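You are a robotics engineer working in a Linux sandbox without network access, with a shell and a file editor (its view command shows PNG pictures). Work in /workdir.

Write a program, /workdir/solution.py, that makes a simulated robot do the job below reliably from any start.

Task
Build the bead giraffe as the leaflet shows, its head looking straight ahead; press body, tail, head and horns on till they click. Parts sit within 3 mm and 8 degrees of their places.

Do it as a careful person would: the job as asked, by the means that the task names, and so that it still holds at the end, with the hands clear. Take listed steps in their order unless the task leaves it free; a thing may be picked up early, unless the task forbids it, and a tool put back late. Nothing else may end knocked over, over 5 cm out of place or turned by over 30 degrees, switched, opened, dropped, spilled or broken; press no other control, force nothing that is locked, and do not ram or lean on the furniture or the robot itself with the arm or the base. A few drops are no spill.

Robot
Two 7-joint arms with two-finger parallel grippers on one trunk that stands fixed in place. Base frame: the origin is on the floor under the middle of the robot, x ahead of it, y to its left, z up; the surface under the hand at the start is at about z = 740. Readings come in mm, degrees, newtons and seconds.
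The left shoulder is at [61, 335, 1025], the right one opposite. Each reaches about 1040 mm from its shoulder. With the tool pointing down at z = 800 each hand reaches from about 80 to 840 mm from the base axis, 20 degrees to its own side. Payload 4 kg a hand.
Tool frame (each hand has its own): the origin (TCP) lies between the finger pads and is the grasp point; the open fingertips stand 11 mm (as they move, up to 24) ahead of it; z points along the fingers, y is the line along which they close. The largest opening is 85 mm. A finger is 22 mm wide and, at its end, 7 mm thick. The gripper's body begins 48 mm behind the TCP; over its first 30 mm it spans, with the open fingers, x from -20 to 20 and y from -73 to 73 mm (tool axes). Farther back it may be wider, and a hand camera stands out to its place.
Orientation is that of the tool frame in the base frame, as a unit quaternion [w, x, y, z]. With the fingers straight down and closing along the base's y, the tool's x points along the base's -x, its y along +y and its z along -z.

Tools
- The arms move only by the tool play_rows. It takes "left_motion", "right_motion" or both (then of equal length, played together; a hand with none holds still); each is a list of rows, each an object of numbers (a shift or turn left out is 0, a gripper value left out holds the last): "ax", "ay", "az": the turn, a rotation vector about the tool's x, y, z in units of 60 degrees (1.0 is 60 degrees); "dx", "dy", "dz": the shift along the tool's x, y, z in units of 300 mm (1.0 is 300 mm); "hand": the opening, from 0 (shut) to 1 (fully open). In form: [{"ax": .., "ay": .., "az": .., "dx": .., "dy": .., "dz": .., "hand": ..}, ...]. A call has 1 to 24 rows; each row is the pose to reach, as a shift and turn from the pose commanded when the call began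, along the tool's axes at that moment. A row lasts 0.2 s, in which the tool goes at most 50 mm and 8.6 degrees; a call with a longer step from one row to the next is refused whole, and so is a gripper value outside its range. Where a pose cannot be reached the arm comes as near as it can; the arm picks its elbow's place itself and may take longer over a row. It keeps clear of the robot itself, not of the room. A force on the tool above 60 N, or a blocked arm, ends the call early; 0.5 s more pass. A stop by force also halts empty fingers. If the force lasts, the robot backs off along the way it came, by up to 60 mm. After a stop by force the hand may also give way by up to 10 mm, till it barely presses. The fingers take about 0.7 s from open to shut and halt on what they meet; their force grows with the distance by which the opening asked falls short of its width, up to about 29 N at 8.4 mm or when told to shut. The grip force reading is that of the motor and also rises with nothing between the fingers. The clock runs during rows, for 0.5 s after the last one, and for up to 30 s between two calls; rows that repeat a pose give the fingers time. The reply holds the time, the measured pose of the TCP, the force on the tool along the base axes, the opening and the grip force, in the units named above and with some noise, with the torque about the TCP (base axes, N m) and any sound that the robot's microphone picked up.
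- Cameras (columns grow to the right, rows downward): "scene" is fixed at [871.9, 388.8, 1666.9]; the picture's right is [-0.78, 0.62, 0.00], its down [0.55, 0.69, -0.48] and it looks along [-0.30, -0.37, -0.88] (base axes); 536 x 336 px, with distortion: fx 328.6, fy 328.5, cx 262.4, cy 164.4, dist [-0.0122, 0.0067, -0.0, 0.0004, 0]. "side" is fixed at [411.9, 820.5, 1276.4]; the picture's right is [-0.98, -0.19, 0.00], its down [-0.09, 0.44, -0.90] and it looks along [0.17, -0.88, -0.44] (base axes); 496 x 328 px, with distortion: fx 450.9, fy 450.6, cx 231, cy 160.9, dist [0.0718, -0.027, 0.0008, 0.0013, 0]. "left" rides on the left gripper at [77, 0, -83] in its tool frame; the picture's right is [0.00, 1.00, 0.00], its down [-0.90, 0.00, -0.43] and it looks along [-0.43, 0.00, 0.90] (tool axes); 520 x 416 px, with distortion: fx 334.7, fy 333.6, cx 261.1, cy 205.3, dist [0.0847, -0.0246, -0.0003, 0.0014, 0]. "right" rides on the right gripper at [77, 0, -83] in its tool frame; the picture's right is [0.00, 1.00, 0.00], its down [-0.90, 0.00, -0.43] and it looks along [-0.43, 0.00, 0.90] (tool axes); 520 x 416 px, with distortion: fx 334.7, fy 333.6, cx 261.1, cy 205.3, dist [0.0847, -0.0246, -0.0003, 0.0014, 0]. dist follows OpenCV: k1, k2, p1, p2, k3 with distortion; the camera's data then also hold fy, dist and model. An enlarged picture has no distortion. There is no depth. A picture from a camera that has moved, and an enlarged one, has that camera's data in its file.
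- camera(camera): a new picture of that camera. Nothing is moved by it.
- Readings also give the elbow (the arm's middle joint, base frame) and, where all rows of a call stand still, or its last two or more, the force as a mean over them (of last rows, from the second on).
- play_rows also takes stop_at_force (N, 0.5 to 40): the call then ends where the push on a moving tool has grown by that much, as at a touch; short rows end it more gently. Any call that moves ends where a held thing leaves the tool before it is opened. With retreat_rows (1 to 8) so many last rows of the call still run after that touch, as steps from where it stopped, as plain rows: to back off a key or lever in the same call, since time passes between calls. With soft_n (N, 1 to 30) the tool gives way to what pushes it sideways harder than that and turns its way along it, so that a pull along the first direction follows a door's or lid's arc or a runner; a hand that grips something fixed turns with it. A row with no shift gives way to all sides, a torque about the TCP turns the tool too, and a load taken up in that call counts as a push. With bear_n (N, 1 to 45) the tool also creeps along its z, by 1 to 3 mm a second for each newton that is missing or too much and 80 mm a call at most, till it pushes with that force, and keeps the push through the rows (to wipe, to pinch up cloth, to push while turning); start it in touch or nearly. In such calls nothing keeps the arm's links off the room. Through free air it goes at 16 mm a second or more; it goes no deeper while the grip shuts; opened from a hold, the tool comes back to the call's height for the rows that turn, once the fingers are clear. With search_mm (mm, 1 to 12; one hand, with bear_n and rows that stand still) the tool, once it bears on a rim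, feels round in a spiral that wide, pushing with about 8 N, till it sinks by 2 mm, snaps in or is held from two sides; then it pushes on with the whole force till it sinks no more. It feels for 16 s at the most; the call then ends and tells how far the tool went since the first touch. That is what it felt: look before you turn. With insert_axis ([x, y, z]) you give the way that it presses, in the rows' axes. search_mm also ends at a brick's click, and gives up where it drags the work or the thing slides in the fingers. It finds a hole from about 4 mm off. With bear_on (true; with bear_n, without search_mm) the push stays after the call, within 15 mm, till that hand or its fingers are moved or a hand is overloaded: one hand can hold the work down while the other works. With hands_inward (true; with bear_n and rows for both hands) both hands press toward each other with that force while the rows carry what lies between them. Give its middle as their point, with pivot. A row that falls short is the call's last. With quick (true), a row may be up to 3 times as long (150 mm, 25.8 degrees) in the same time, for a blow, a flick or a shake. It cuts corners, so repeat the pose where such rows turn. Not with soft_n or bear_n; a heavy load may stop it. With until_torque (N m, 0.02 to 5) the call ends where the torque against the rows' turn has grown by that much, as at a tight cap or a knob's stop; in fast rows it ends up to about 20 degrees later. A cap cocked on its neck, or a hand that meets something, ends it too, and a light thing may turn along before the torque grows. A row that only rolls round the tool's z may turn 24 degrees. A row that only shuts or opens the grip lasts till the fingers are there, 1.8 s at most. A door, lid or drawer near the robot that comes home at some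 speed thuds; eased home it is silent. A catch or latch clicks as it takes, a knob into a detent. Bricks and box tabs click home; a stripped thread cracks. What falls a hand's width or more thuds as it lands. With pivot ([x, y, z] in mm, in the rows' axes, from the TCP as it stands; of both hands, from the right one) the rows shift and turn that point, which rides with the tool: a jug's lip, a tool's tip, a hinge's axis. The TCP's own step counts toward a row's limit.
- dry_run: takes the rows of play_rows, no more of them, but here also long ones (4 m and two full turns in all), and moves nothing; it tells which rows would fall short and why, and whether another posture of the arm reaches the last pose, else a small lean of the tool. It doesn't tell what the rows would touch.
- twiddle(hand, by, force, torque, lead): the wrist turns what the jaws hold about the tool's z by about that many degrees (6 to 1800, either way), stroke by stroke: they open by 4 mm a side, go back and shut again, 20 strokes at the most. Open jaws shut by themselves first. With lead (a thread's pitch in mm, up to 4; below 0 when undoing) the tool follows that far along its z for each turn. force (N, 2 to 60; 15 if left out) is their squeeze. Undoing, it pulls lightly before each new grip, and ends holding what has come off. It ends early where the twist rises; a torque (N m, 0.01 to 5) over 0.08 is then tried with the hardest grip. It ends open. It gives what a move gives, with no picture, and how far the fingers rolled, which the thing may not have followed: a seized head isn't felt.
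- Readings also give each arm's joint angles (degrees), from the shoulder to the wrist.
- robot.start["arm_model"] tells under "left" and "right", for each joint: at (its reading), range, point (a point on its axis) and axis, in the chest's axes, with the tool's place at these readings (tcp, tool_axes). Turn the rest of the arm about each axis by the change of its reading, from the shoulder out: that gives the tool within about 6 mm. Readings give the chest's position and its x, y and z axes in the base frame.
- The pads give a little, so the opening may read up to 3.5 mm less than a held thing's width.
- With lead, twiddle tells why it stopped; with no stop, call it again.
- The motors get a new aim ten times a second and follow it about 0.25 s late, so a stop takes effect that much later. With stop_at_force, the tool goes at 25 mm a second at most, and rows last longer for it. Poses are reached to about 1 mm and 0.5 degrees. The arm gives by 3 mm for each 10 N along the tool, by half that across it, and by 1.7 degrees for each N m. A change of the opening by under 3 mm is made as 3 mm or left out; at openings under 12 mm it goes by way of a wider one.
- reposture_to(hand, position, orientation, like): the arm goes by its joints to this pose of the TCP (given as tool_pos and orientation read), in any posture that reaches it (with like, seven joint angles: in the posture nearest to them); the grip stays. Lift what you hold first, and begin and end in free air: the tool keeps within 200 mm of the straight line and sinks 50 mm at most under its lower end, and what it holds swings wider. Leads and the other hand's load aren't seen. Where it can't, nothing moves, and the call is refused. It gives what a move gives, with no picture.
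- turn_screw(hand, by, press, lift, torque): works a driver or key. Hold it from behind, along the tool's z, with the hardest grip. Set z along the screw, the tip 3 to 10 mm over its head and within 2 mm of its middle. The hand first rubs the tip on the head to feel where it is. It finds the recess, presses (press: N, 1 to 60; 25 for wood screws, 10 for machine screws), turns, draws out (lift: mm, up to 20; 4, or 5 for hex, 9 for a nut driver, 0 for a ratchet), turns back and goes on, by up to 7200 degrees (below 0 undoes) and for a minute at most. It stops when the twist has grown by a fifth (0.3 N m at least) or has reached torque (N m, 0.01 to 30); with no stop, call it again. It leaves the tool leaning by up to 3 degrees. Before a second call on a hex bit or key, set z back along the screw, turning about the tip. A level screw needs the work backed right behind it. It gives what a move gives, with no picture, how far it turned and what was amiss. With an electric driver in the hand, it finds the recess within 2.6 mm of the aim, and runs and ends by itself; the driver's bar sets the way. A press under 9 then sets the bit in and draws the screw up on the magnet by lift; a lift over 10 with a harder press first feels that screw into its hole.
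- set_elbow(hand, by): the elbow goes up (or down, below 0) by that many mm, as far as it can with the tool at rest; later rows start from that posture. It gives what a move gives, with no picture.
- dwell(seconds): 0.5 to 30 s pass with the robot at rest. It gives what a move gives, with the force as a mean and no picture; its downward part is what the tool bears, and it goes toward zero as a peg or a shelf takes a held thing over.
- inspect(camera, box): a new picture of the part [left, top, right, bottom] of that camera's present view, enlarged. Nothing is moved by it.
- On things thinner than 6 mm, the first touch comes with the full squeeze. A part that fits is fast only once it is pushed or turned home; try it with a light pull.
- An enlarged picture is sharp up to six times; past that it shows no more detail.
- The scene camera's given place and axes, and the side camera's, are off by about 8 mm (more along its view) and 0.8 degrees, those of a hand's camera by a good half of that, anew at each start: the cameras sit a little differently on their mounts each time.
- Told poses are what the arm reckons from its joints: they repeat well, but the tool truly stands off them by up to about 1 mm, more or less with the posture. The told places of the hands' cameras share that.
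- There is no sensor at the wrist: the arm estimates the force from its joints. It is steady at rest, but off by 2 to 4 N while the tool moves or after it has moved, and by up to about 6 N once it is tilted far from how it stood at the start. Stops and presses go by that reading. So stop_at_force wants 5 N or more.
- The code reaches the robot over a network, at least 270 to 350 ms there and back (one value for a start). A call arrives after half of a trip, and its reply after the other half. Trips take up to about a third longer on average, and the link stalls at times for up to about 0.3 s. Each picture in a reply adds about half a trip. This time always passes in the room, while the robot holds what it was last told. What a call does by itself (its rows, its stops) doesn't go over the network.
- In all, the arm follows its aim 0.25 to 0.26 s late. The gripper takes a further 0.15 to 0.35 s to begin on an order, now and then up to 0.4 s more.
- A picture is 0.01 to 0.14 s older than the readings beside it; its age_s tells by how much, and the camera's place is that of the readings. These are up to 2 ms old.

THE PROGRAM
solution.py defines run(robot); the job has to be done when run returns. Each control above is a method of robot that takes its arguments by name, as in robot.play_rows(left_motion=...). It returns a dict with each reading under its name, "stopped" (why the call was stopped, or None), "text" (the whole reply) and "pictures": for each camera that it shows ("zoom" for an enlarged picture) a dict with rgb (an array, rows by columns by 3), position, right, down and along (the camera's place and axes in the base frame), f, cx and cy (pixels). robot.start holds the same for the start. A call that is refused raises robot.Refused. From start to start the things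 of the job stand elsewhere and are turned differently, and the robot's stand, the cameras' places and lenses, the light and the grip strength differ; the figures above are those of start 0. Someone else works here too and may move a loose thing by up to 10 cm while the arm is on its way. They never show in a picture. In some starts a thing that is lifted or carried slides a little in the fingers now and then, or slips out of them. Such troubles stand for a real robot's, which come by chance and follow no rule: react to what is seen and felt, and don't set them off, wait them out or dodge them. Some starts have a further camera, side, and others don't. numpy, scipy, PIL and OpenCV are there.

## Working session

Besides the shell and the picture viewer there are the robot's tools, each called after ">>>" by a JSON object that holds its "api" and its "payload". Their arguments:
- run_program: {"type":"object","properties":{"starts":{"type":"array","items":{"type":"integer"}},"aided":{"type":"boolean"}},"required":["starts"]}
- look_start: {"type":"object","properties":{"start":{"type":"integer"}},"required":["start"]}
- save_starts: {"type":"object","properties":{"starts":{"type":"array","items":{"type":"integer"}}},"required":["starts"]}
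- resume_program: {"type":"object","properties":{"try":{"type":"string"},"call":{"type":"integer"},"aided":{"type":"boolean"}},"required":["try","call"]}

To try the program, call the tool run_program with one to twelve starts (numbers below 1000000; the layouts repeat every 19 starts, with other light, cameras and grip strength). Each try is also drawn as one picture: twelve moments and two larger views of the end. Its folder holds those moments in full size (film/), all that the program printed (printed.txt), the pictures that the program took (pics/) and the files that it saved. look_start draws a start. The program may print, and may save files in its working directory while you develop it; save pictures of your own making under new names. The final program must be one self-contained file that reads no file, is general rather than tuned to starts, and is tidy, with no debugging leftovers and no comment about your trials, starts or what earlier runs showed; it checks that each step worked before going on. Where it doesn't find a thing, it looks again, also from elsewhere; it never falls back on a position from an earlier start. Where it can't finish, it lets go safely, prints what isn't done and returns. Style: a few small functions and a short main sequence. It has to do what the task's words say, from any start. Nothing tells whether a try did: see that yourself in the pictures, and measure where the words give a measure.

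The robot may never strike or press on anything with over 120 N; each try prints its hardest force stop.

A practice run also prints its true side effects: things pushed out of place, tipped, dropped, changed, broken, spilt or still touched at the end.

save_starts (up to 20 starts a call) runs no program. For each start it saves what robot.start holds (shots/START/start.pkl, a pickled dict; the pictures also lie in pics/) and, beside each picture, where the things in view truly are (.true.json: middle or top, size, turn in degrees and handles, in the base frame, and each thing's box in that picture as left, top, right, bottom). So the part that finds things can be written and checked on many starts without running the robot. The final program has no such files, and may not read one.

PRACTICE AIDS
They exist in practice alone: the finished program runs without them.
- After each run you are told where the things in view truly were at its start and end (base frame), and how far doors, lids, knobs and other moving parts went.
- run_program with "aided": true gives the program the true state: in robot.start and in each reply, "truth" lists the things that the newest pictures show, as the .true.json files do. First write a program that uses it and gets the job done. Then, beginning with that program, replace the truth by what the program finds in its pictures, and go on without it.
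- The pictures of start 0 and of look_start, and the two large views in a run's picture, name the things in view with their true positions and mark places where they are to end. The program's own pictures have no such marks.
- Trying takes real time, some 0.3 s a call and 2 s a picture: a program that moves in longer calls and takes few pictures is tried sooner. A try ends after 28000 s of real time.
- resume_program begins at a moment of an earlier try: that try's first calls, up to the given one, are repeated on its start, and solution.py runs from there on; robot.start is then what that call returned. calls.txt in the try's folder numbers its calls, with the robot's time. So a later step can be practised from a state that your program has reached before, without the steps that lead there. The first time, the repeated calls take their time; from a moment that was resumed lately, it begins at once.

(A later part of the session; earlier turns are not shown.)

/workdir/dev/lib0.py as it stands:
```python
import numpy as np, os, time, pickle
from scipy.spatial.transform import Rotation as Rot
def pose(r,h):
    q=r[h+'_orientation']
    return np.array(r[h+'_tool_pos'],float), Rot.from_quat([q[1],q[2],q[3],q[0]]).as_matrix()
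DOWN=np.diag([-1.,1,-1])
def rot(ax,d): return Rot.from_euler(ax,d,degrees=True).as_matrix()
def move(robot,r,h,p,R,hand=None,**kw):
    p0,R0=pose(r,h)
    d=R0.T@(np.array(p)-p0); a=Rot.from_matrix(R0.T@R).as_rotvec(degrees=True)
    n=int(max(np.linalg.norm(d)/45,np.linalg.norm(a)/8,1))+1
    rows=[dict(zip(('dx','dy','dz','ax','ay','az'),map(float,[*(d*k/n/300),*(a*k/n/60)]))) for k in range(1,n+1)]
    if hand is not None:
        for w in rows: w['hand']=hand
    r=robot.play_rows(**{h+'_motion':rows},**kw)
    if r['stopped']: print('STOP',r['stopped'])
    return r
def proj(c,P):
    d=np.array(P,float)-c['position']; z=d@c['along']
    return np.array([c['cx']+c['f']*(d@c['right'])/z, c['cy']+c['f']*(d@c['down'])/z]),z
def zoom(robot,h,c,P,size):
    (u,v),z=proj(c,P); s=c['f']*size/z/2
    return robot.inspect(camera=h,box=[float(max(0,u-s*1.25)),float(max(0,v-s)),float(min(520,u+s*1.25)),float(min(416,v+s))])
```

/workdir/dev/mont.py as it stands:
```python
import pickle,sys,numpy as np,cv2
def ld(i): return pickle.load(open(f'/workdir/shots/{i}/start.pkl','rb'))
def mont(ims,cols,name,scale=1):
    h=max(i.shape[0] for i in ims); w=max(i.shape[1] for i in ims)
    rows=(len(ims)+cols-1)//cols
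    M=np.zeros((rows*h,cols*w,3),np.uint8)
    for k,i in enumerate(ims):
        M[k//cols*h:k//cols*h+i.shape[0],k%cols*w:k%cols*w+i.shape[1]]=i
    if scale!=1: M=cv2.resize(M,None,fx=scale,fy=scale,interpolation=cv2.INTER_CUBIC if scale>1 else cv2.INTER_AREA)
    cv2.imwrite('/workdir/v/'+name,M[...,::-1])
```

View /workdir/v/a.png

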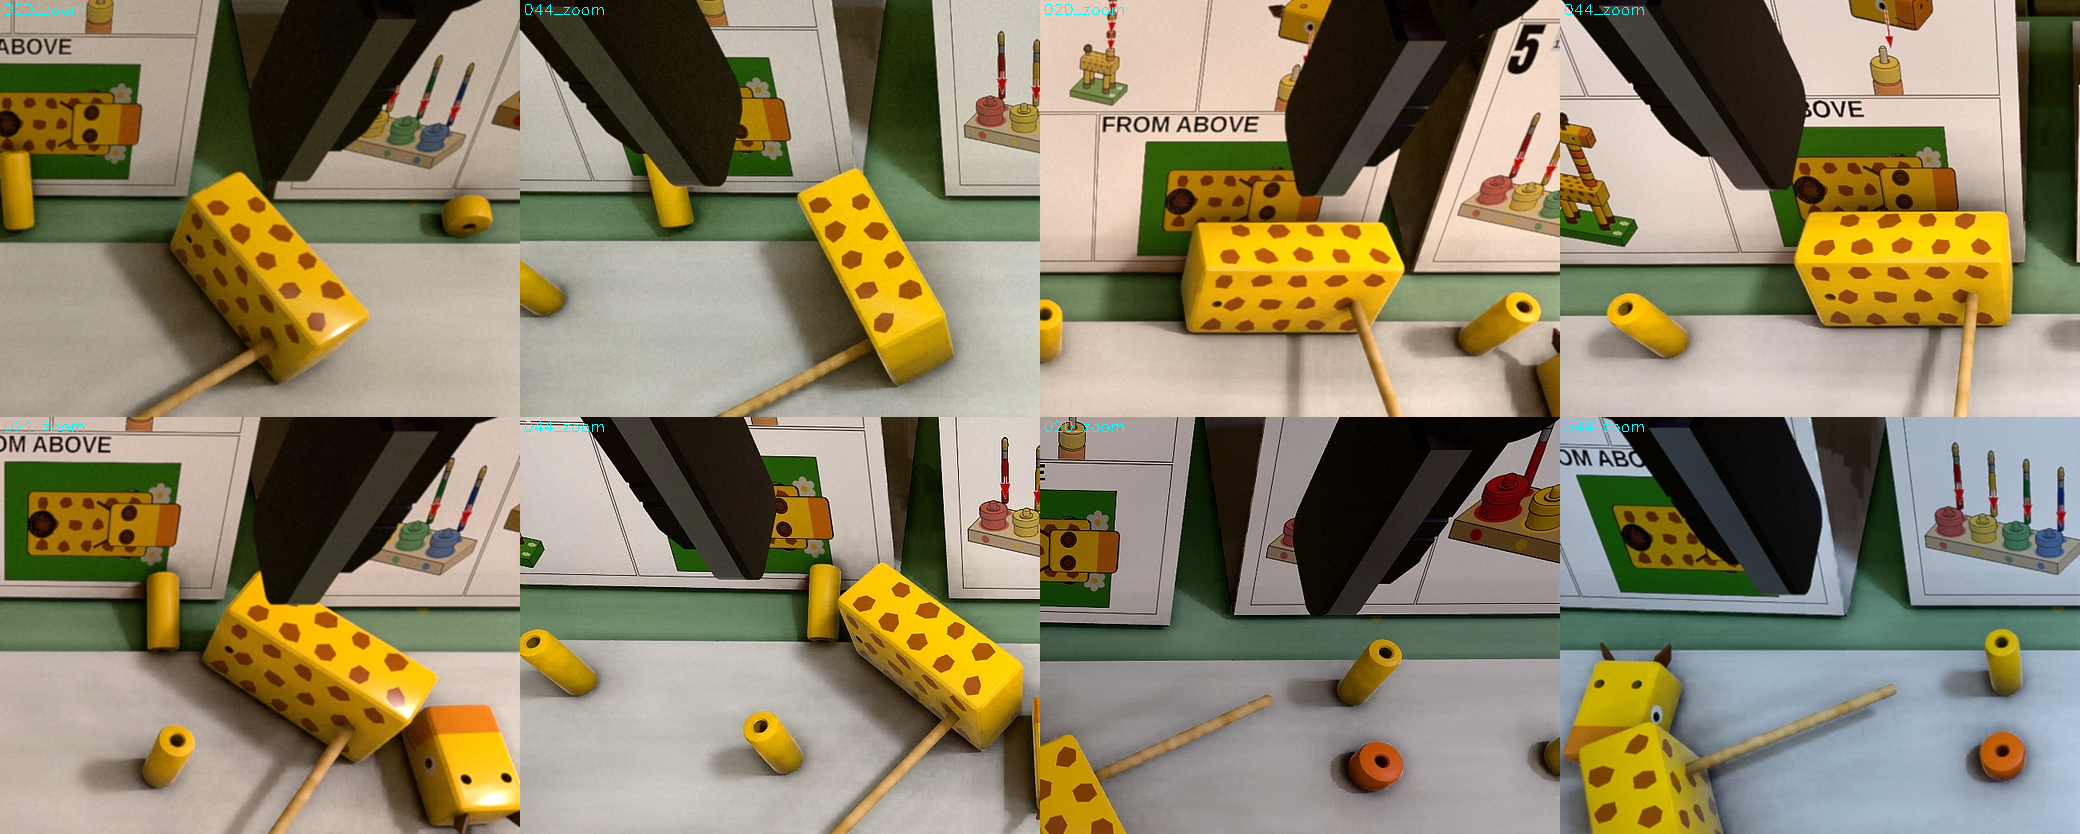

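```bash
cd /workdir; cat > solution.py <<'E'
import sys; sys.path.insert(0,'/workdir/dev')
from lib0 import *
def run(robot):
    r=robot.start
    # right camera looks along +y, level
    a=np.array([0,1.,0]); dn=np.array([0,0,1.]); rt=np.cross(dn,a)
    C=np.stack([rt,dn,a],1)
    M=np.array([[0,1,0],[-.9021,0,-.4315],[-.4315,0,.9021]]).T
    R=C@M.T
    r=move(robot,r,'left',[480,250,930],DOWN)
    camp=np.array([480,-300,1080.])
    r=move(robot,r,'right',camp-R@np.array([77,0,-83]),R@rot('z',0)) if False else r
    dn=-dn; rt=np.cross(dn,a); R=np.stack([rt,dn,a],1)@M.T
    r=move(robot,r,'right',[480,-300,1080],rot('z',90)@DOWN)
    r=move(robot,r,'right',camp-R@np.array([77,0,-83]),R,hand=1)
    print(r['text'])
    out=[]
    for yaw,hand in ((0,1),(90,1),(90,.3),(90,0),(0,0),(180,.3)):
        r=move(robot,r,'left',[480,250,930],rot('z',yaw*.999)@DOWN,hand=hand)
        r=robot.dwell(seconds=1)
        print(yaw,r['left_joint angles'],r['left_opening'],r['left_grip_force'])
        c=robot.camera(camera='right')['pictures']['right']
        out.append((pose(r,'left'),r['left_opening'],zoom(robot,'right',c,[480,250,1080],400)['pictures']['zoom'],zoom(robot,'right',c,[480,250,980],170)['pictures']['zoom']))
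    pickle.dump(out,open('hand.pkl','wb'))
    rows=[dict(dx=-.5),dict(dx=-1.5),dict(dx=0),dict(dx=0,az=3),dict(az=-3)]
    d=robot.dry_run(left_motion=rows); print(d)
    d=robot.dry_run(left_motion=[dict(dx=.1)]); print(d)
E
```

```text
(no output)
```

>>> {"api": "run_program", "payload": {"starts": [0], "aided": true}}

```text
start 0: the program ran to its end; ended at 44 s after 35 calls; force stops 0; side effects: none; picture: runs/005_start0/film.png
truly, at the start (base frame, mm): giraffe base middle [535.0, -45.0, 793.0], turned -90.0 degrees; hoof bead middle [395.0, 123.0, 748.0], turned 171.0 degrees; leg bead middle [627.0, 2.0, 768.0], turned 114.0 degrees; hoof bead middle [495.0, -144.0, 754.0], turned -121.0 degrees; leg bead middle [641.0, 53.0, 768.0], turned -108.0 degrees; hoof bead middle [292.0, 116.0, 748.0], turned 31.0 degrees; leg bead middle [609.0, 158.0, 768.0], turned 62.0 degrees; hoof bead middle [561.0, 106.0, 754.0], turned 99.0 degrees; leg bead middle [646.0, 171.0, 768.0], turned 0.0 degrees; neck bead middle [379.0, -2.0, 748.0], turned 77.0 degrees; neck bead middle [384.0, -176.0, 748.0], turned 68.0 degrees; neck bead middle [450.0, 21.0, 751.0], turned -37.0 degrees; neck bead middle [446.0, -127.0, 748.0], turned 168.0 degrees; neck bead middle [598.0, -168.0, 754.0], turned 118.0 degrees; neck bead middle [691.0, -263.0, 754.0], turned 69.0 degrees; giraffe body middle [713.0, 21.0, 773.0], turned -166.0 degrees
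truly, at the end (base frame, mm): giraffe base middle [535.0, -45.0, 793.0], turned -90.0 degrees; hoof bead middle [395.0, 123.0, 748.0], turned 171.0 degrees; leg bead middle [627.0, 2.0, 768.0], turned 114.0 degrees; hoof bead middle [495.0, -144.0, 754.0], turned -121.0 degrees; leg bead middle [641.0, 53.0, 768.0], turned -108.0 degrees; hoof bead middle [292.0, 116.0, 748.0], turned 31.0 degrees; leg bead middle [609.0, 158.0, 768.0], turned 62.0 degrees; hoof bead middle [561.0, 106.0, 754.0], turned 99.0 degrees; leg bead middle [646.0, 171.0, 768.0], turned 0.0 degrees; neck bead middle [379.0, -2.0, 748.0], turned 77.0 degrees; neck bead middle [384.0, -176.0, 748.0], turned 68.0 degrees; neck bead middle [450.0, 21.0, 751.0], turned -37.0 degrees; neck bead middle [446.0, -127.0, 748.0], turned 168.0 degrees; neck bead middle [598.0, -168.0, 754.0], turned 118.0 degrees; neck bead middle [691.0, -263.0, 754.0], turned 69.0 degrees; giraffe body middle [713.0, 21.0, 773.0], turned -166.0 degrees
0]}, {'name': 'giraffe body', 'centre': [713.0, 21.0, 773.0], 'size': [102.0, 54.0, 145.0], 'yaw': -166.0, 'tilt': 90, 'foot_top_z': [746.0, 800.0]}], 'pictures': {}}
{'stopped': None, 'text': 'every row is in reach', 'every row is in reach': '', 'truth': [{'name': 'giraffe base', 'centre': [535.0, -45.0, 793.0], 'size': [140.0, 100.0, 94.0], 'yaw': -90.0, 'tilt': 0, 'foot_top_z': [746.0, 840.0]}, {'name': 'hoof bead', 'centre': [395.0, 123.0, 748.0], 'size': [21.0, 21.0, 16.0], 'yaw': 171.0, 'tilt': 0, 'foot_top_z': [740.0, 756.0]}, {'name': 'leg bead', 'centre': [627.0, 2.0, 768.0], 'size': [18.0, 18.0, 45.0], 'yaw': 114.0, 'tilt': 0, 'foot_top_z': [746.0, 791.0]}, {'name': 'hoof bead', 'centre': [495.0, -144.0, 754.0], 'size': [21.0, 21.0, 16.0], 'yaw': -121.0, 'tilt':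 0, 'foot_top_z': [746.0, 762.0]}, {'name': 'leg bead', 'centre': [641.0, 53.0, 768.0], 'size': [18.0, 18.0, 45.0], 'yaw': -108.0, 'tilt': 0, 'foot_top_z': [746.0, 791.0]}, {'name': 'hoof bead', 'centre': [292.0, 116.0, 748.0], 'size': [21.0, 21.0, 16.0], 'yaw': 31.0, 'tilt': 0, 'foot_top_z': [740.0, 756.0]}, {'name': 'leg bead', 'centre': [609.0, 158.0, 768.0], 'size': [18.0, 18.0, 45.0], 'yaw': 62.0, 'tilt': 0, 'foot_top_z': [746.0, 791.0]}, {'name': 'hoof bead', 'centre': [561.0, 106.0, 754.0], 'size': [21.0, 21.0, 16.0], 'yaw': 99.0, 'tilt': 0, 'foot_top_z': [746.0, 762.0]}, {'name': 'leg bead', 'centre': [646.0, 171.0, 768.0], 'size': [18.0, 18.0, 45.0], 'yaw': 0.0, 'tilt': 0, 'foot_top_z': [746.0, 791.0]}, {'name': 'neck bead', 'centre': [379.0, -2.0, 748.0], 'size': [24.0, 24.0, 16.0], 'yaw': 77.0, 'tilt': 0, 'foot_top_z': [740.0, 756.0]}, {'name': 'neck bead', 'centre': [384.0, -176.0, 748.0], 'size': [24.0, 24.0, 16.0], 'yaw': 68.0, 'tilt': 0, 'foot_top_z': [740.0, 756.0]}, {'name': 'neck bead', 'centre': [450.0, 21.0, 751.0], 'size': [24.0, 24.0, 16.0], 'yaw': -37.0, 'tilt': 23, 'foot_top_z': [737.0, 765.0]}, {'name': 'neck bead', 'centre': [446.0, -127.0, 748.0], 'size': [24.0, 24.0, 16.0], 'yaw': 168.0, 'tilt': 0, 'foot_top_z': [740.0, 756.0]}, {'name': 'neck bead', 'centre': [598.0, -168.0, 754.0], 'size': [24.0, 24.0, 16.0], 'yaw': 118.0, 'tilt': 0, 'foot_top_z': [746.0, 762.0]}, {'name': 'neck bead', 'centre': [691.0, -263.0, 754.0], 'size': [24.0, 24.0, 16.0], 'yaw': 69.0, 'tilt': 0, 'foot_top_z': [746.0, 762.0]}, {'name': 'giraffe body', 'centre': [713.0, 21.0, 773.0], 'size': [102.0, 54.0, 145.0], 'yaw': -166.0, 'tilt': 90, 'foot_top_z': [746.0, 800.0]}], 'pictures': {}}
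```

```bash
cd /workdir; D=$(ls -d runs/* | tail -1); tail -n 9 $D/printed.txt | cut -c1-900; cat > dev/hand_view.py <<'E'
import sys,pickle; sys.path.insert(0,'/workdir/dev')
from mont import *; from lib0 import *
out=pickle.load(open(sys.argv[1]+'/hand.pkl','rb'))
ims=[]
for j,sel in ((2,(0,1,5)),(3,(1,2,3)),(3,(0,4,5))):
  for k in sel:
    o=out[k]; (p,R)=o[0]; c=o[j]; im=(255*(c['rgb']/255.)**.5).astype(np.uint8).copy()
    ax=0 if abs(R[0,0])>.7 else 1
    st=50 if j==2 else 20
    for a in range(-100,101,st):
        for z in range(-300,41,st):
            q=np.zeros(3); q[ax]=a; q[2]=z
            (u,v),_=proj(c,p+R@q); cv2.circle(im,(int(round(u)),int(round(v))),1 if (a or z) else 3,(255,0,0),-1)
    cv2.putText(im,f'{"xy"[ax]} open {o[1]} grid {st}',(3,14),0,.5,(0,255,255),1)
    ims.append(im)
mont(ims,3,'a.png')
E
python3 dev/hand_view.py $D
```

```text
chest axes: [[1.0, 0.0, 0.0], [0.0, 1.0, 0.0], [0.0, 0.0, 1.0]]
0 [-7.2, 25.5, -25.2, 99.5, 12.5, 57.8, 157.4] 85.2 0.1
90 [8.6, 23.2, -3.1, 100.1, 1.8, 56.8, 77.6] 85.2 0.0
90 [7.9, 23.1, -3.4, 100.3, 1.1, 56.5, 78.4] 26.0 0.0
90 [8.1, 23.4, -3.3, 99.8, 1.4, 57.2, 78.1] 0.0 22.5
0 [-7.7, 25.5, -26.1, 99.8, 13.2, 57.5, 156.8] 0.0 22.7
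180 [23.3, 23.2, 17.4, 100.7, -8.0, 57.2, -2.5] 26.0 0.1
{'stopped': None, 'text': "left hand would fall short: row 2, 3 (row 2: the arm would meet the robot's body; short by 105.0 mm and 0.0 degrees; another posture of the arm reaches the last pose)", 'left hand would fall short': "row 2, 3 (row 2: the arm would meet the robot's body; short by 105.0 mm and 0.0 degrees; another posture of the arm reaches the last pose)", 'truth': [{'name': 'giraffe base', 'centre': [535.0, -45.0, 793.0], 'size': [140.0, 100.0, 94.0], 'yaw': -90.0, 'tilt': 0, 'foot_top_z': [746.0, 840.0]}, {'name': 'hoof bead', 'centre': [395.0, 123.0, 748.0], 'size': [21.0, 21.0, 16.0], 'yaw': 171.0, 'tilt': 0, 'foot_top_z': [740.0, 756.0]}, {'name': 'leg bead', 'centre': [627.0, 2.0, 768.0], 'size': [18.0, 18.0, 45.0], 'yaw': 114.0, 'tilt': 0, 'foot_top_z': [746.0, 791.0]}, {'name': 'hoof bead', 'centre': [495.0, -144.0, 754.0], 'size': [21.0, 21.0, 16.0], 'yaw': -121.0, 'til
{'stopped': None, 'text': 'every row is in reach', 'every row is in reach': '', 'truth': [{'name': 'giraffe base', 'centre': [535.0, -45.0, 793.0], 'size': [140.0, 100.0, 94.0], 'yaw': -90.0, 'tilt': 0, 'foot_top_z': [746.0, 840.0]}, {'name': 'hoof bead', 'centre': [395.0, 123.0, 748.0], 'size': [21.0, 21.0, 16.0], 'yaw': 171.0, 'tilt': 0, 'foot_top_z': [740.0, 756.0]}, {'name': 'leg bead', 'centre': [627.0, 2.0, 768.0], 'size': [18.0, 18.0, 45.0], 'yaw': 114.0, 'tilt': 0, 'foot_top_z': [746.0, 791.0]}, {'name': 'hoof bead', 'centre': [495.0, -144.0, 754.0], 'size': [21.0, 21.0, 16.0], 'yaw': -121.0, 'tilt': 0, 'foot_top_z': [746.0, 762.0]}, {'name': 'leg bead', 'centre': [641.0, 53.0, 768.0], 'size': [18.0, 18.0, 45.0], 'yaw': -108.0, 'tilt': 0, 'foot_top_z': [746.0, 791.0]}, {'name': 'hoof bead', 'centre': [292.0, 116.0, 748.0],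 'size': [21.0, 21.0, 16.0], 'yaw': 31.0, 'tilt': 0, 'foot
```

View /workdir/v/a.png

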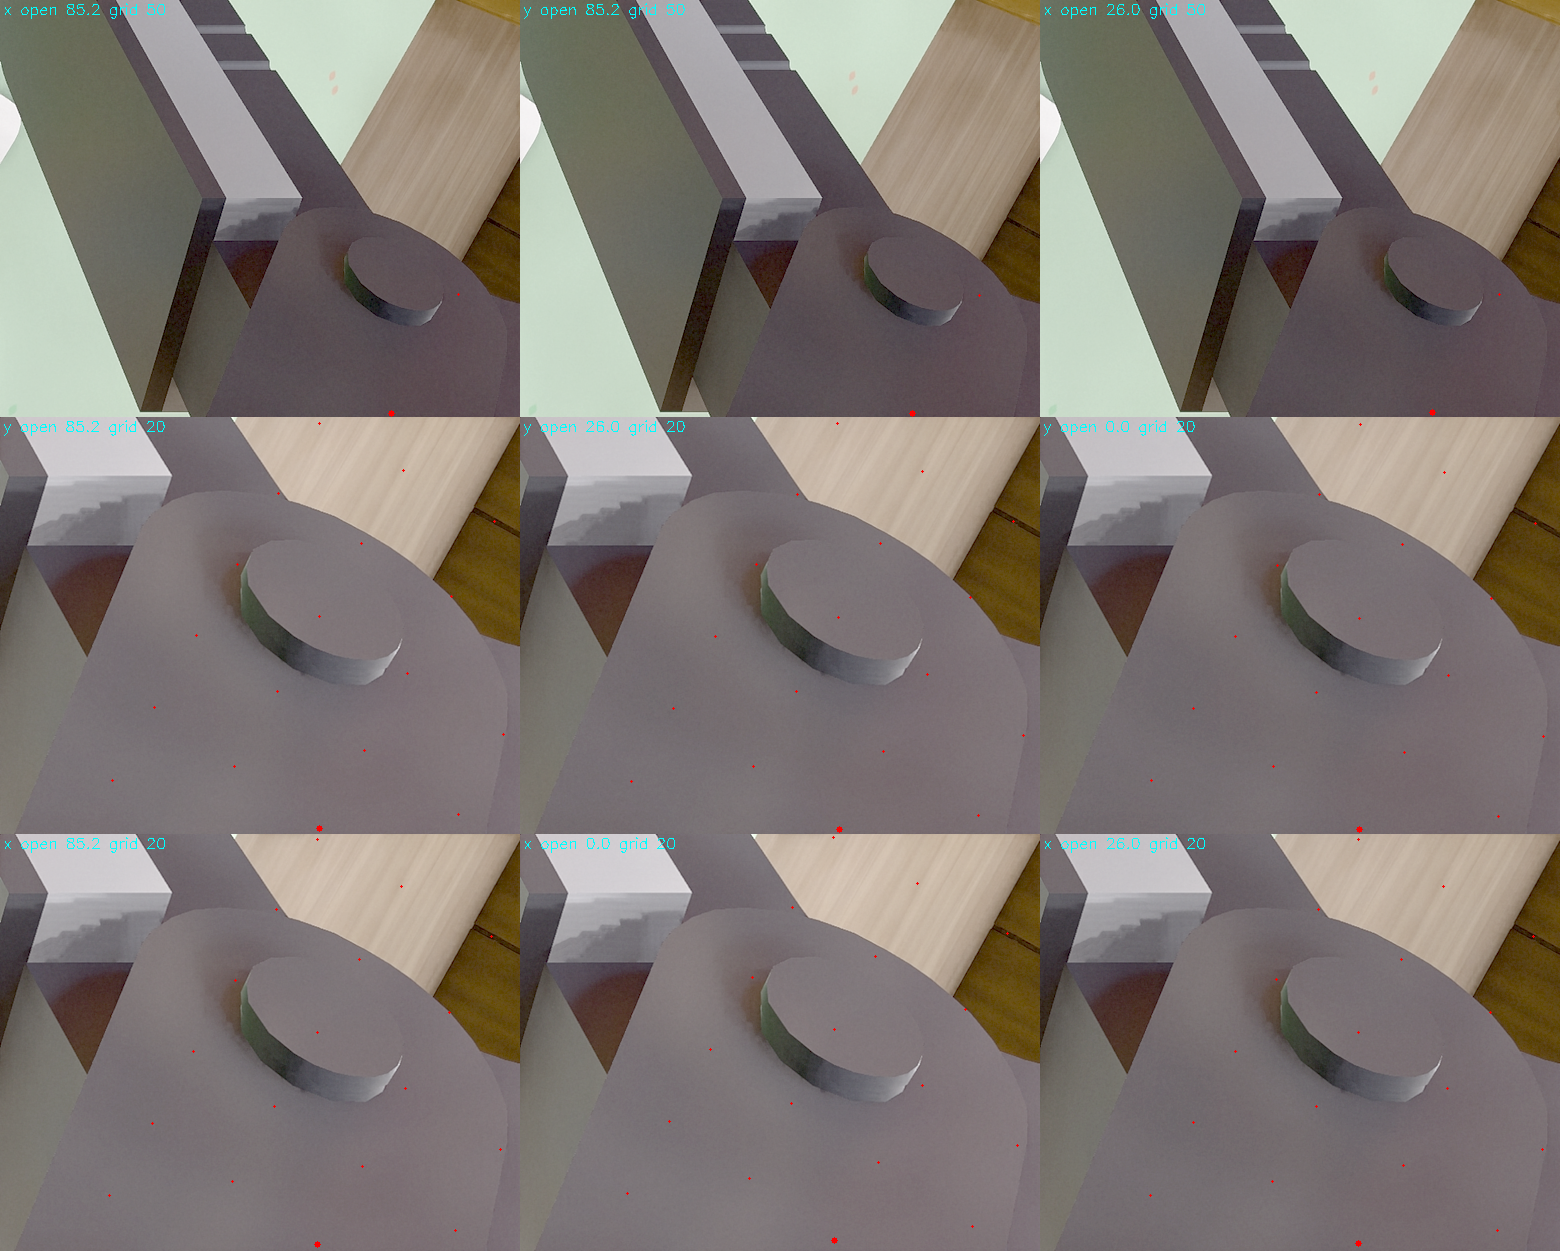

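```bash
cd /workdir; sed -i '/dn=-dn/d; /dry_run/d' solution.py; sed -i 's/camp=np.array(\[480,-300,1080.\])/camp=np.array([480,-250,1040.])/; s/\[480,-300,1080\],rot/[480,-200,1080],rot/' solution.py
```

```text
(no output)
```

>>> {"api": "run_program", "payload": {"starts": [0], "aided": true}}

```text
start 0: the program ran to its end; ended at 44 s after 33 calls; force stops 0; side effects: none; picture: runs/006_start0/film.png
truly, at the start (base frame, mm): giraffe base middle [535.0, -45.0, 793.0], turned -90.0 degrees; hoof bead middle [395.0, 123.0, 748.0], turned 171.0 degrees; leg bead middle [627.0, 2.0, 768.0], turned 114.0 degrees; hoof bead middle [495.0, -144.0, 754.0], turned -121.0 degrees; leg bead middle [641.0, 53.0, 768.0], turned -108.0 degrees; hoof bead middle [292.0, 116.0, 748.0], turned 31.0 degrees; leg bead middle [609.0, 158.0, 768.0], turned 62.0 degrees; hoof bead middle [561.0, 106.0, 754.0], turned 99.0 degrees; leg bead middle [646.0, 171.0, 768.0], turned 0.0 degrees; neck bead middle [379.0, -2.0, 748.0], turned 77.0 degrees; neck bead middle [384.0, -176.0, 748.0], turned 68.0 degrees; neck bead middle [450.0, 21.0, 751.0], turned -37.0 degrees; neck bead middle [446.0, -127.0, 748.0], turned 168.0 degrees; neck bead middle [598.0, -168.0, 754.0], turned 118.0 degrees; neck bead middle [691.0, -263.0, 754.0], turned 69.0 degrees; giraffe body middle [713.0, 21.0, 773.0], turned -166.0 degrees
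truly, at the end (base frame, mm): giraffe base middle [535.0, -45.0, 793.0], turned -90.0 degrees; hoof bead middle [395.0, 123.0, 748.0], turned 171.0 degrees; leg bead middle [627.0, 2.0, 768.0], turned 114.0 degrees; hoof bead middle [495.0, -144.0, 754.0], turned -121.0 degrees; leg bead middle [641.0, 53.0, 768.0], turned -108.0 degrees; hoof bead middle [292.0, 116.0, 748.0], turned 31.0 degrees; leg bead middle [609.0, 158.0, 768.0], turned 62.0 degrees; hoof bead middle [561.0, 106.0, 754.0], turned 99.0 degrees; leg bead middle [646.0, 171.0, 768.0], turned 0.0 degrees; neck bead middle [379.0, -2.0, 748.0], turned 77.0 degrees; neck bead middle [384.0, -176.0, 748.0], turned 68.0 degrees; neck bead middle [450.0, 21.0, 751.0], turned -37.0 degrees; neck bead middle [446.0, -127.0, 748.0], turned 168.0 degrees; neck bead middle [598.0, -168.0, 754.0], turned 118.0 degrees; neck bead middle [691.0, -263.0, 754.0], turned 69.0 degrees; giraffe body middle [713.0, 21.0, 773.0], turned -166.0 degrees
time: 6.6
left_tool_pos: [480.0, 250.1, 930.0]
left_orientation: [0.0, 0.0, 1.0, 0.0]
left_contact_force: [0.1, 1.0, 2.4]
left_moment: [-0.13, 0.02, 0.01]
left_opening: 85.2
left_grip_force: 0.1
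left_joint angles: [-7.2, 25.5, -25.2, 99.5, 12.5, 57.8, 157.5]
left_elbow: [235.9, 358.0, 1406.1]
right_tool_pos: [480.7, -164.8, 1069.1]
right_orientation: [0.238, -0.606, 0.72, 0.241]
right_contact_force: [-0.7, 0.3, 0.8]
right_moment: [-0.25, -0.06, 0.05]
right_opening: 85.2
right_grip_force: 0.0
right_joint angles: [-18.2, 91.5, -157.4, 96.1, 78.3, 117.4, 175.4]
right_elbow: [453.9, -478.0, 1016.1]
right hand out of reach, approached as far as the arm can: row 6 (row 6: joint 6, 7 at its end (1 is at the shoulder); short by 3.0 mm and 4.0 degrees)
right joints allow a turn about the tool's z of: [360.0, 0.0]
chest position: [0.0, -0.0, 1024.7]
chest axes: [[1.0, 0.0, 0.0], [0.0, 1.0, 0.0], [0.0, 0.0, 1.0]]
0 [-7.2, 25.5, -25.2, 99.5, 12.5, 57.8, 157.4] 85.2 0.0
90 [8.4, 23.3, -3.2, 100.0, 1.6, 56.9, 77.9] 85.2 0.1
90 [8.3, 23.1, -3.3, 100.1, 1.5, 56.6, 78.0] 26.0 0.0
90 [8.3, 23.1, -3.3, 100.2, 1.5, 56.6, 78.0] 0.0 22.7
0 [-7.7, 25.4, -26.0, 99.7, 13.1, 57.7, 156.7] 0.0 23.0
180 [23.0, 23.4, 17.3, 100.5, -8.1, 57.5, -2.3] 26.0 0.0
```

```bash
cd /workdir; D=$(ls -d runs/* | tail -1); grep -a right_ $D/printed.txt | cut -c1-200; python3 dev/hand_view.py $D
```

```text
right_tool_pos: [480.7, -164.8, 1069.1]
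right_orientation: [0.238, -0.606, 0.72, 0.241]
right_contact_force: [-0.7, 0.3, 0.8]
right_moment: [-0.25, -0.06, 0.05]
right_opening: 85.2
right_grip_force: 0.0
right_joint angles: [-18.2, 91.5, -157.4, 96.1, 78.3, 117.4, 175.4]
right_elbow: [453.9, -478.0, 1016.1]
```

View /workdir/v/a.png

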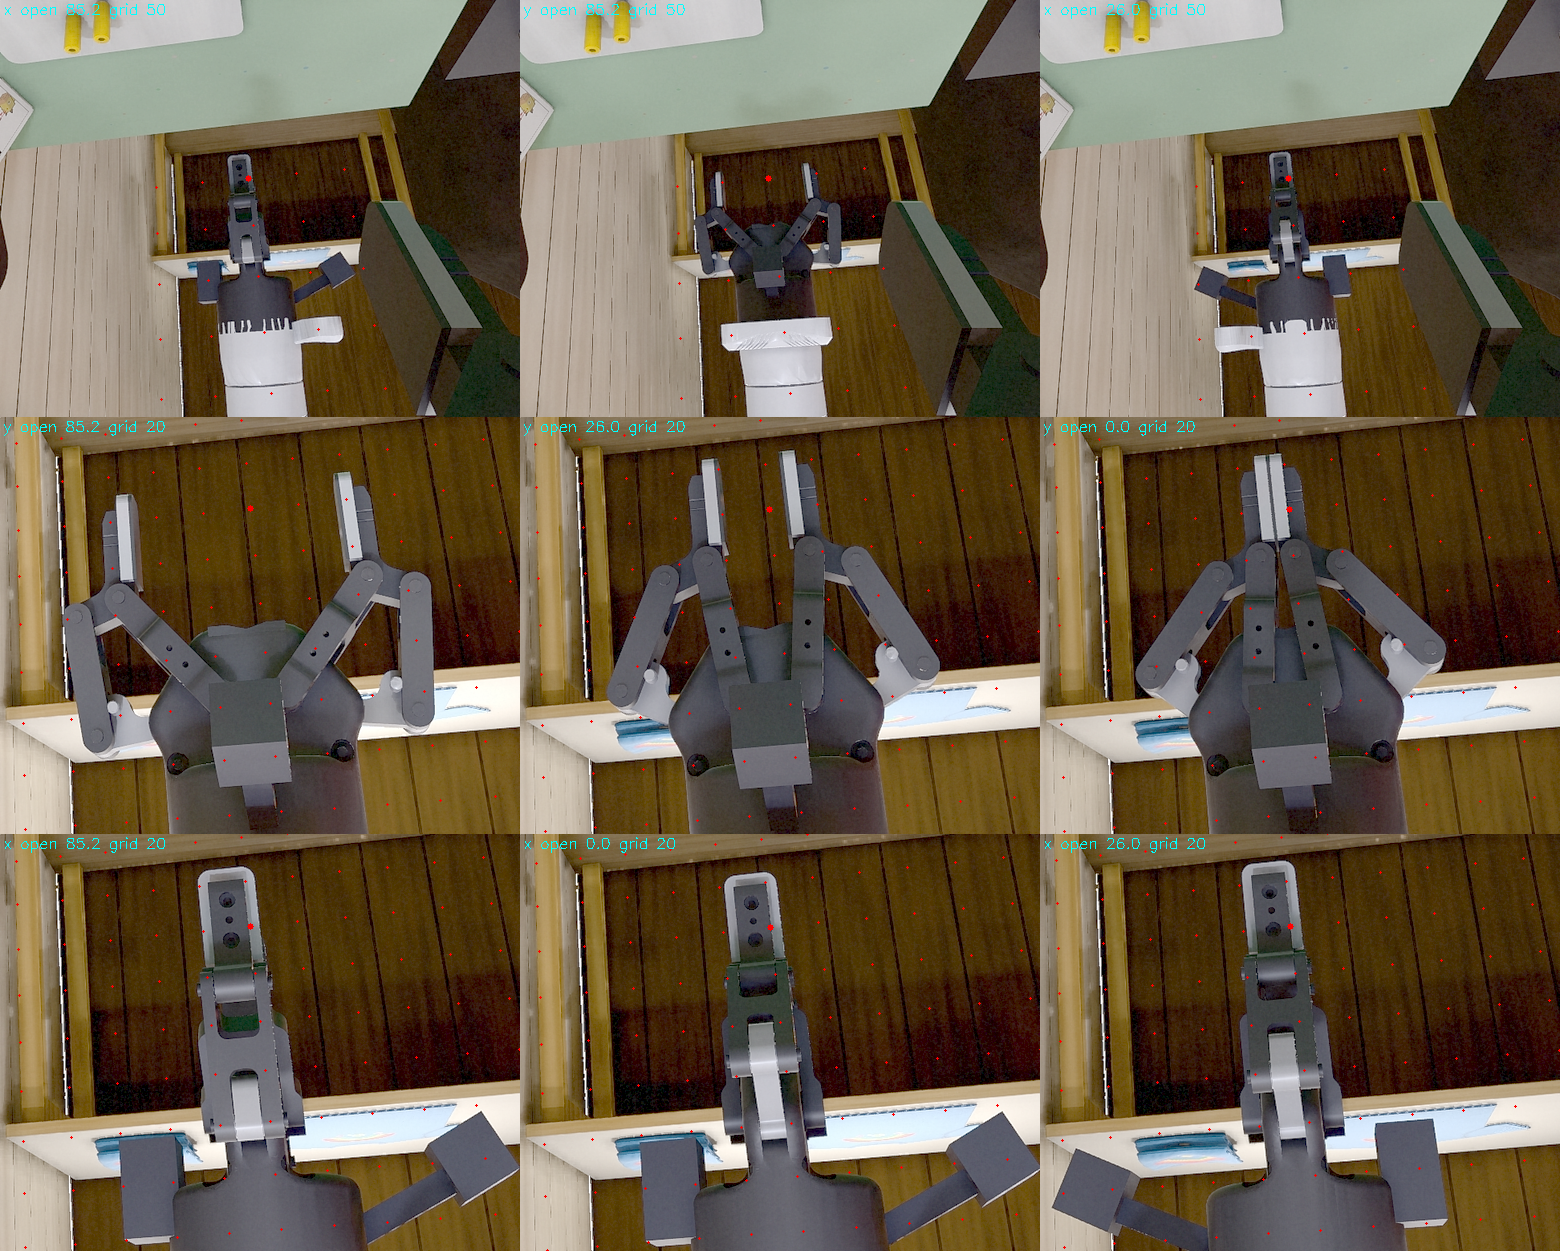

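```bash
cd /workdir; cat >> dev/lib0.py <<'E'
def frame(spin,lean=0,az=0):
    """tool leaning by lean, its wrist toward azimuth az"""
    ax=np.array([-np.sin(np.radians(az)),np.cos(np.radians(az)),0])
    return Rot.from_rotvec(ax*lean,degrees=True).as_matrix()@rot('z',spin)@DOWN
CAM=np.array([77,0,-83.])
def lookpose(P,R,dist,ang=20,side=0):
    d=np.array([-np.tan(np.radians(ang)),np.tan(np.radians(side)),1]); d/=np.linalg.norm(d)
    return np.array(P,float)-R@(CAM+d*dist)
def zoom2(robot,h,r,P,size):
    p,R=pose(r,h); M=np.array([[0,1,0],[-.9021,0,-.4315],[-.4315,0,.9021]]).T; C=R@M
    c=dict(position=p+R@CAM,right=C[:,0],down=C[:,1],along=C[:,2],f=334.7,cx=260,cy=208)
    return zoom(robot,h,c,P,size)['pictures']['zoom']
E
cat > solution.py <<'E'
import sys; sys.path.insert(0,'/workdir/dev')
from lib0 import *
def run(robot):
    r=robot.start
    r=move(robot,r,'left',[400,450,1080],DOWN)
    h='right'
    def show(t,r,P,R):
        p,Q=pose(r,h); print(t,np.round(p-P,1),np.round(Rot.from_matrix(Q@R.T).as_rotvec(degrees=True),2),r[h+'_contact_force'])
    for P,R in (([500,-100,950],DOWN),([600,-250,900],frame(40,20,180)),([450,-200,900],frame(0))):
        r=move(robot,r,h,P,R); show('move',r,P,R)
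        r=robot.dwell(seconds=.5); show('dwell',r,P,R)
        r=robot.dwell(seconds=1.5); show('dwell',r,P,R)
        for i in range(2):
            r=move(robot,r,h,P,R); show('corr',r,P,R)
    for b in ([0,0,270,270],[0,0,520,260],[200,200,240,240],[100,100,200,300]):
        z=robot.inspect(camera=h,box=b); c=z['pictures']['zoom']; print(b,z['text'],c['rgb'].shape,c['f'],c['cx'],c['cy'])
    out={}
    def views(name,P,size,L):
        nonlocal r
        for spin,lean,az,dist,ang,side in L:
            R=frame(spin,lean,az)
            r=move(robot,r,h,lookpose(P,R,dist,ang,side),R)
            r=robot.dwell(seconds=.5)
            out.setdefault(name,[]).append(zoom2(robot,h,r,P,size))
            if 'out of reach' in r['text']: print('reach',name,spin)
    views('base',[535,-45,790],170,[(0,0,0,280,15,0),(0,0,0,280,15,20),(0,0,0,280,15,-20),(60,0,0,280,15,0),(120,0,0,280,15,0),(180,0,0,280,15,0),(240,0,0,280,15,0),(180,30,180,280,15,0),(120,30,270,280,15,0),(90,30,90,280,15,0),(0,30,180,280,15,0),(0,30,270,280,15,0),(0,25,90,280,15,0)])
    S=[(0,15,200,200,20,22),(0,15,200,200,20,-22),(90,20,220,200,20,0),(180,25,200,200,20,0),(90,30,270,200,20,0)]
    views('body',[715,20,773],170,[(a,b+8,c,280,20,e*.8) for a,b,c,_,_,e in S]+[(110,50,270,280,20,0)])
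    views('head',[705,-148,760],85,S)
    views('tail',[690,-378,750],60,S)
    views('horn',[585,-415,746],50,S)
    views('block',[565,-305,755],150,S[:3])
    views('neck',[598,-168,754],40,S[:4])
    views('hoof',[495,-144,754],40,S[:4])
    views('leg',[627,2,768],60,S[:4])
    views('tilted',[450,21,751],40,S[:4])
    pickle.dump(out,open('views.pkl','wb'))
E
```

```text
(no output)
```

>>> {"api": "run_program", "payload": {"starts": [0], "aided": true}}

```text
start 0: the program ran to its end; ended at 231 s after 179 calls; force stops 0; side effects: none; picture: runs/007_start0/film.png
truly, at the start (base frame, mm): giraffe base middle [535.0, -45.0, 793.0], turned -90.0 degrees; hoof bead middle [395.0, 123.0, 748.0], turned 171.0 degrees; leg bead middle [627.0, 2.0, 768.0], turned 114.0 degrees; hoof bead middle [495.0, -144.0, 754.0], turned -121.0 degrees; leg bead middle [641.0, 53.0, 768.0], turned -108.0 degrees; hoof bead middle [292.0, 116.0, 748.0], turned 31.0 degrees; leg bead middle [609.0, 158.0, 768.0], turned 62.0 degrees; hoof bead middle [561.0, 106.0, 754.0], turned 99.0 degrees; leg bead middle [646.0, 171.0, 768.0], turned 0.0 degrees; neck bead middle [379.0, -2.0, 748.0], turned 77.0 degrees; neck bead middle [384.0, -176.0, 748.0], turned 68.0 degrees; neck bead middle [450.0, 21.0, 751.0], turned -37.0 degrees; neck bead middle [446.0, -127.0, 748.0], turned 168.0 degrees; neck bead middle [598.0, -168.0, 754.0], turned 118.0 degrees; neck bead middle [691.0, -263.0, 754.0], turned 69.0 degrees; giraffe body middle [713.0, 21.0, 773.0], turned -166.0 degrees
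truly, at the end (base frame, mm): giraffe base middle [538.0, -41.0, 793.0], turned -90.0 degrees; hoof bead middle [395.0, 123.0, 748.0], turned 171.0 degrees; leg bead middle [627.0, 2.0, 768.0], turned 114.0 degrees; hoof bead middle [495.0, -144.0, 754.0], turned -121.0 degrees; leg bead middle [641.0, 53.0, 768.0], turned -108.0 degrees; hoof bead middle [292.0, 116.0, 748.0], turned 31.0 degrees; leg bead middle [609.0, 158.0, 768.0], turned 62.0 degrees; hoof bead middle [561.0, 106.0, 754.0], turned 99.0 degrees; leg bead middle [646.0, 171.0, 768.0], turned 0.0 degrees; neck bead middle [379.0, -2.0, 748.0], turned 77.0 degrees; neck bead middle [384.0, -176.0, 748.0], turned 68.0 degrees; neck bead middle [450.0, 21.0, 751.0], turned -37.0 degrees; neck bead middle [446.0, -127.0, 748.0], turned 168.0 degrees; neck bead middle [598.0, -168.0, 754.0], turned 118.0 degrees; neck bead middle [691.0, -263.0, 754.0], turned 69.0 degrees; giraffe body middle [713.0, 21.0, 773.0], turned -166.0 degrees
move [-0.4 -0.7  0.8] [0.   0.11 0.  ] [-0.4, -0.5, 0.5]
dwell [-0.3 -0.7  0.6] [0.   0.11 0.  ] [-0.4, -0.5, 0.3]
dwell [-0.3 -0.7  0.7] [0.   0.11 0.  ] [-0.4, -0.5, 0.3]
corr [-0.4  0.5 -0.6] [0.   0.11 0.  ] [-1.1, 0.9, -0.2]
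corr [ 0.5 -0.1 -0.3] [0.   0.11 0.  ] [-1.0, -0.1, -0.2]
move [-0.4  0.7  1. ] [ 0.18 -0.51  0.33] [-1.7, -0.8, 2.1]
dwell [-0.3  0.3  1.1] [ 0.12 -0.54  0.06] [-0.9, -0.6, 1.8]
dwell [-0.3  0.3  1. ] [ 0.12 -0.54  0.06] [-0.9, -0.7, 1.8]
corr [ 0.8 -0.1  0.2] [-0.06  0.26  0.09] [-0.4, -0.3, 0.6]
corr [-0.2  0.4  0. ] [-0.06  0.26  0.09] [-0.1, -0.2, 0.5]
move [ 0.1  0.2 -0.9] [-0.23 -0.34 -0.34] [0.4, -0.3, -0.5]
dwell [ 0.4  0.  -1. ] [-0.11 -0.34 -0.34] [0.3, -0.2, -0.4]
dwell [ 0.4  0.  -1. ] [-0.11 -0.34 -0.34] [0.3, -0.3, -0.4]
corr [-0.1  0.5  0.1] [0.23 0.11 0.23] [0.2, 0.2, -0.1]
corr [-0.4 -0.7  0.1] [-0.11 -0.34 -0.34] [-1.6, 1.0, 0.8]
[0, 0, 270, 270] 1.57 times; it has an f, cx and cy of its own (417, 520, 3) 526.9 405.8 315.4
[0, 0, 520, 260] 1.04 times; it has an f, cx and cy of its own (417, 520, 3) 348.4 261.7 215.2
[200, 200, 240, 240] 10.40 times; it has an f, cx and cy of its own (417, 520, 3) 3482.3 686.7 55.4
[100, 100, 200, 300] 2.10 times; it has an f, cx and cy of its own (417, 520, 3) 702.6 489.9 219.4
```

```bash
cd /workdir; D=$(ls -d runs/* | tail -1); cp $D/views.pkl dev/views0.pkl; python3 -c "
import sys; sys.path.insert(0,'dev')
from mont import *
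o=pickle.load(open('dev/views0.pkl','rb'))
mont([np.clip(c['rgb']*1.4,0,255).astype(np.uint8) for k in o for c in o[k]],9,'a.png',.4)"
```

```text
(no output)
```

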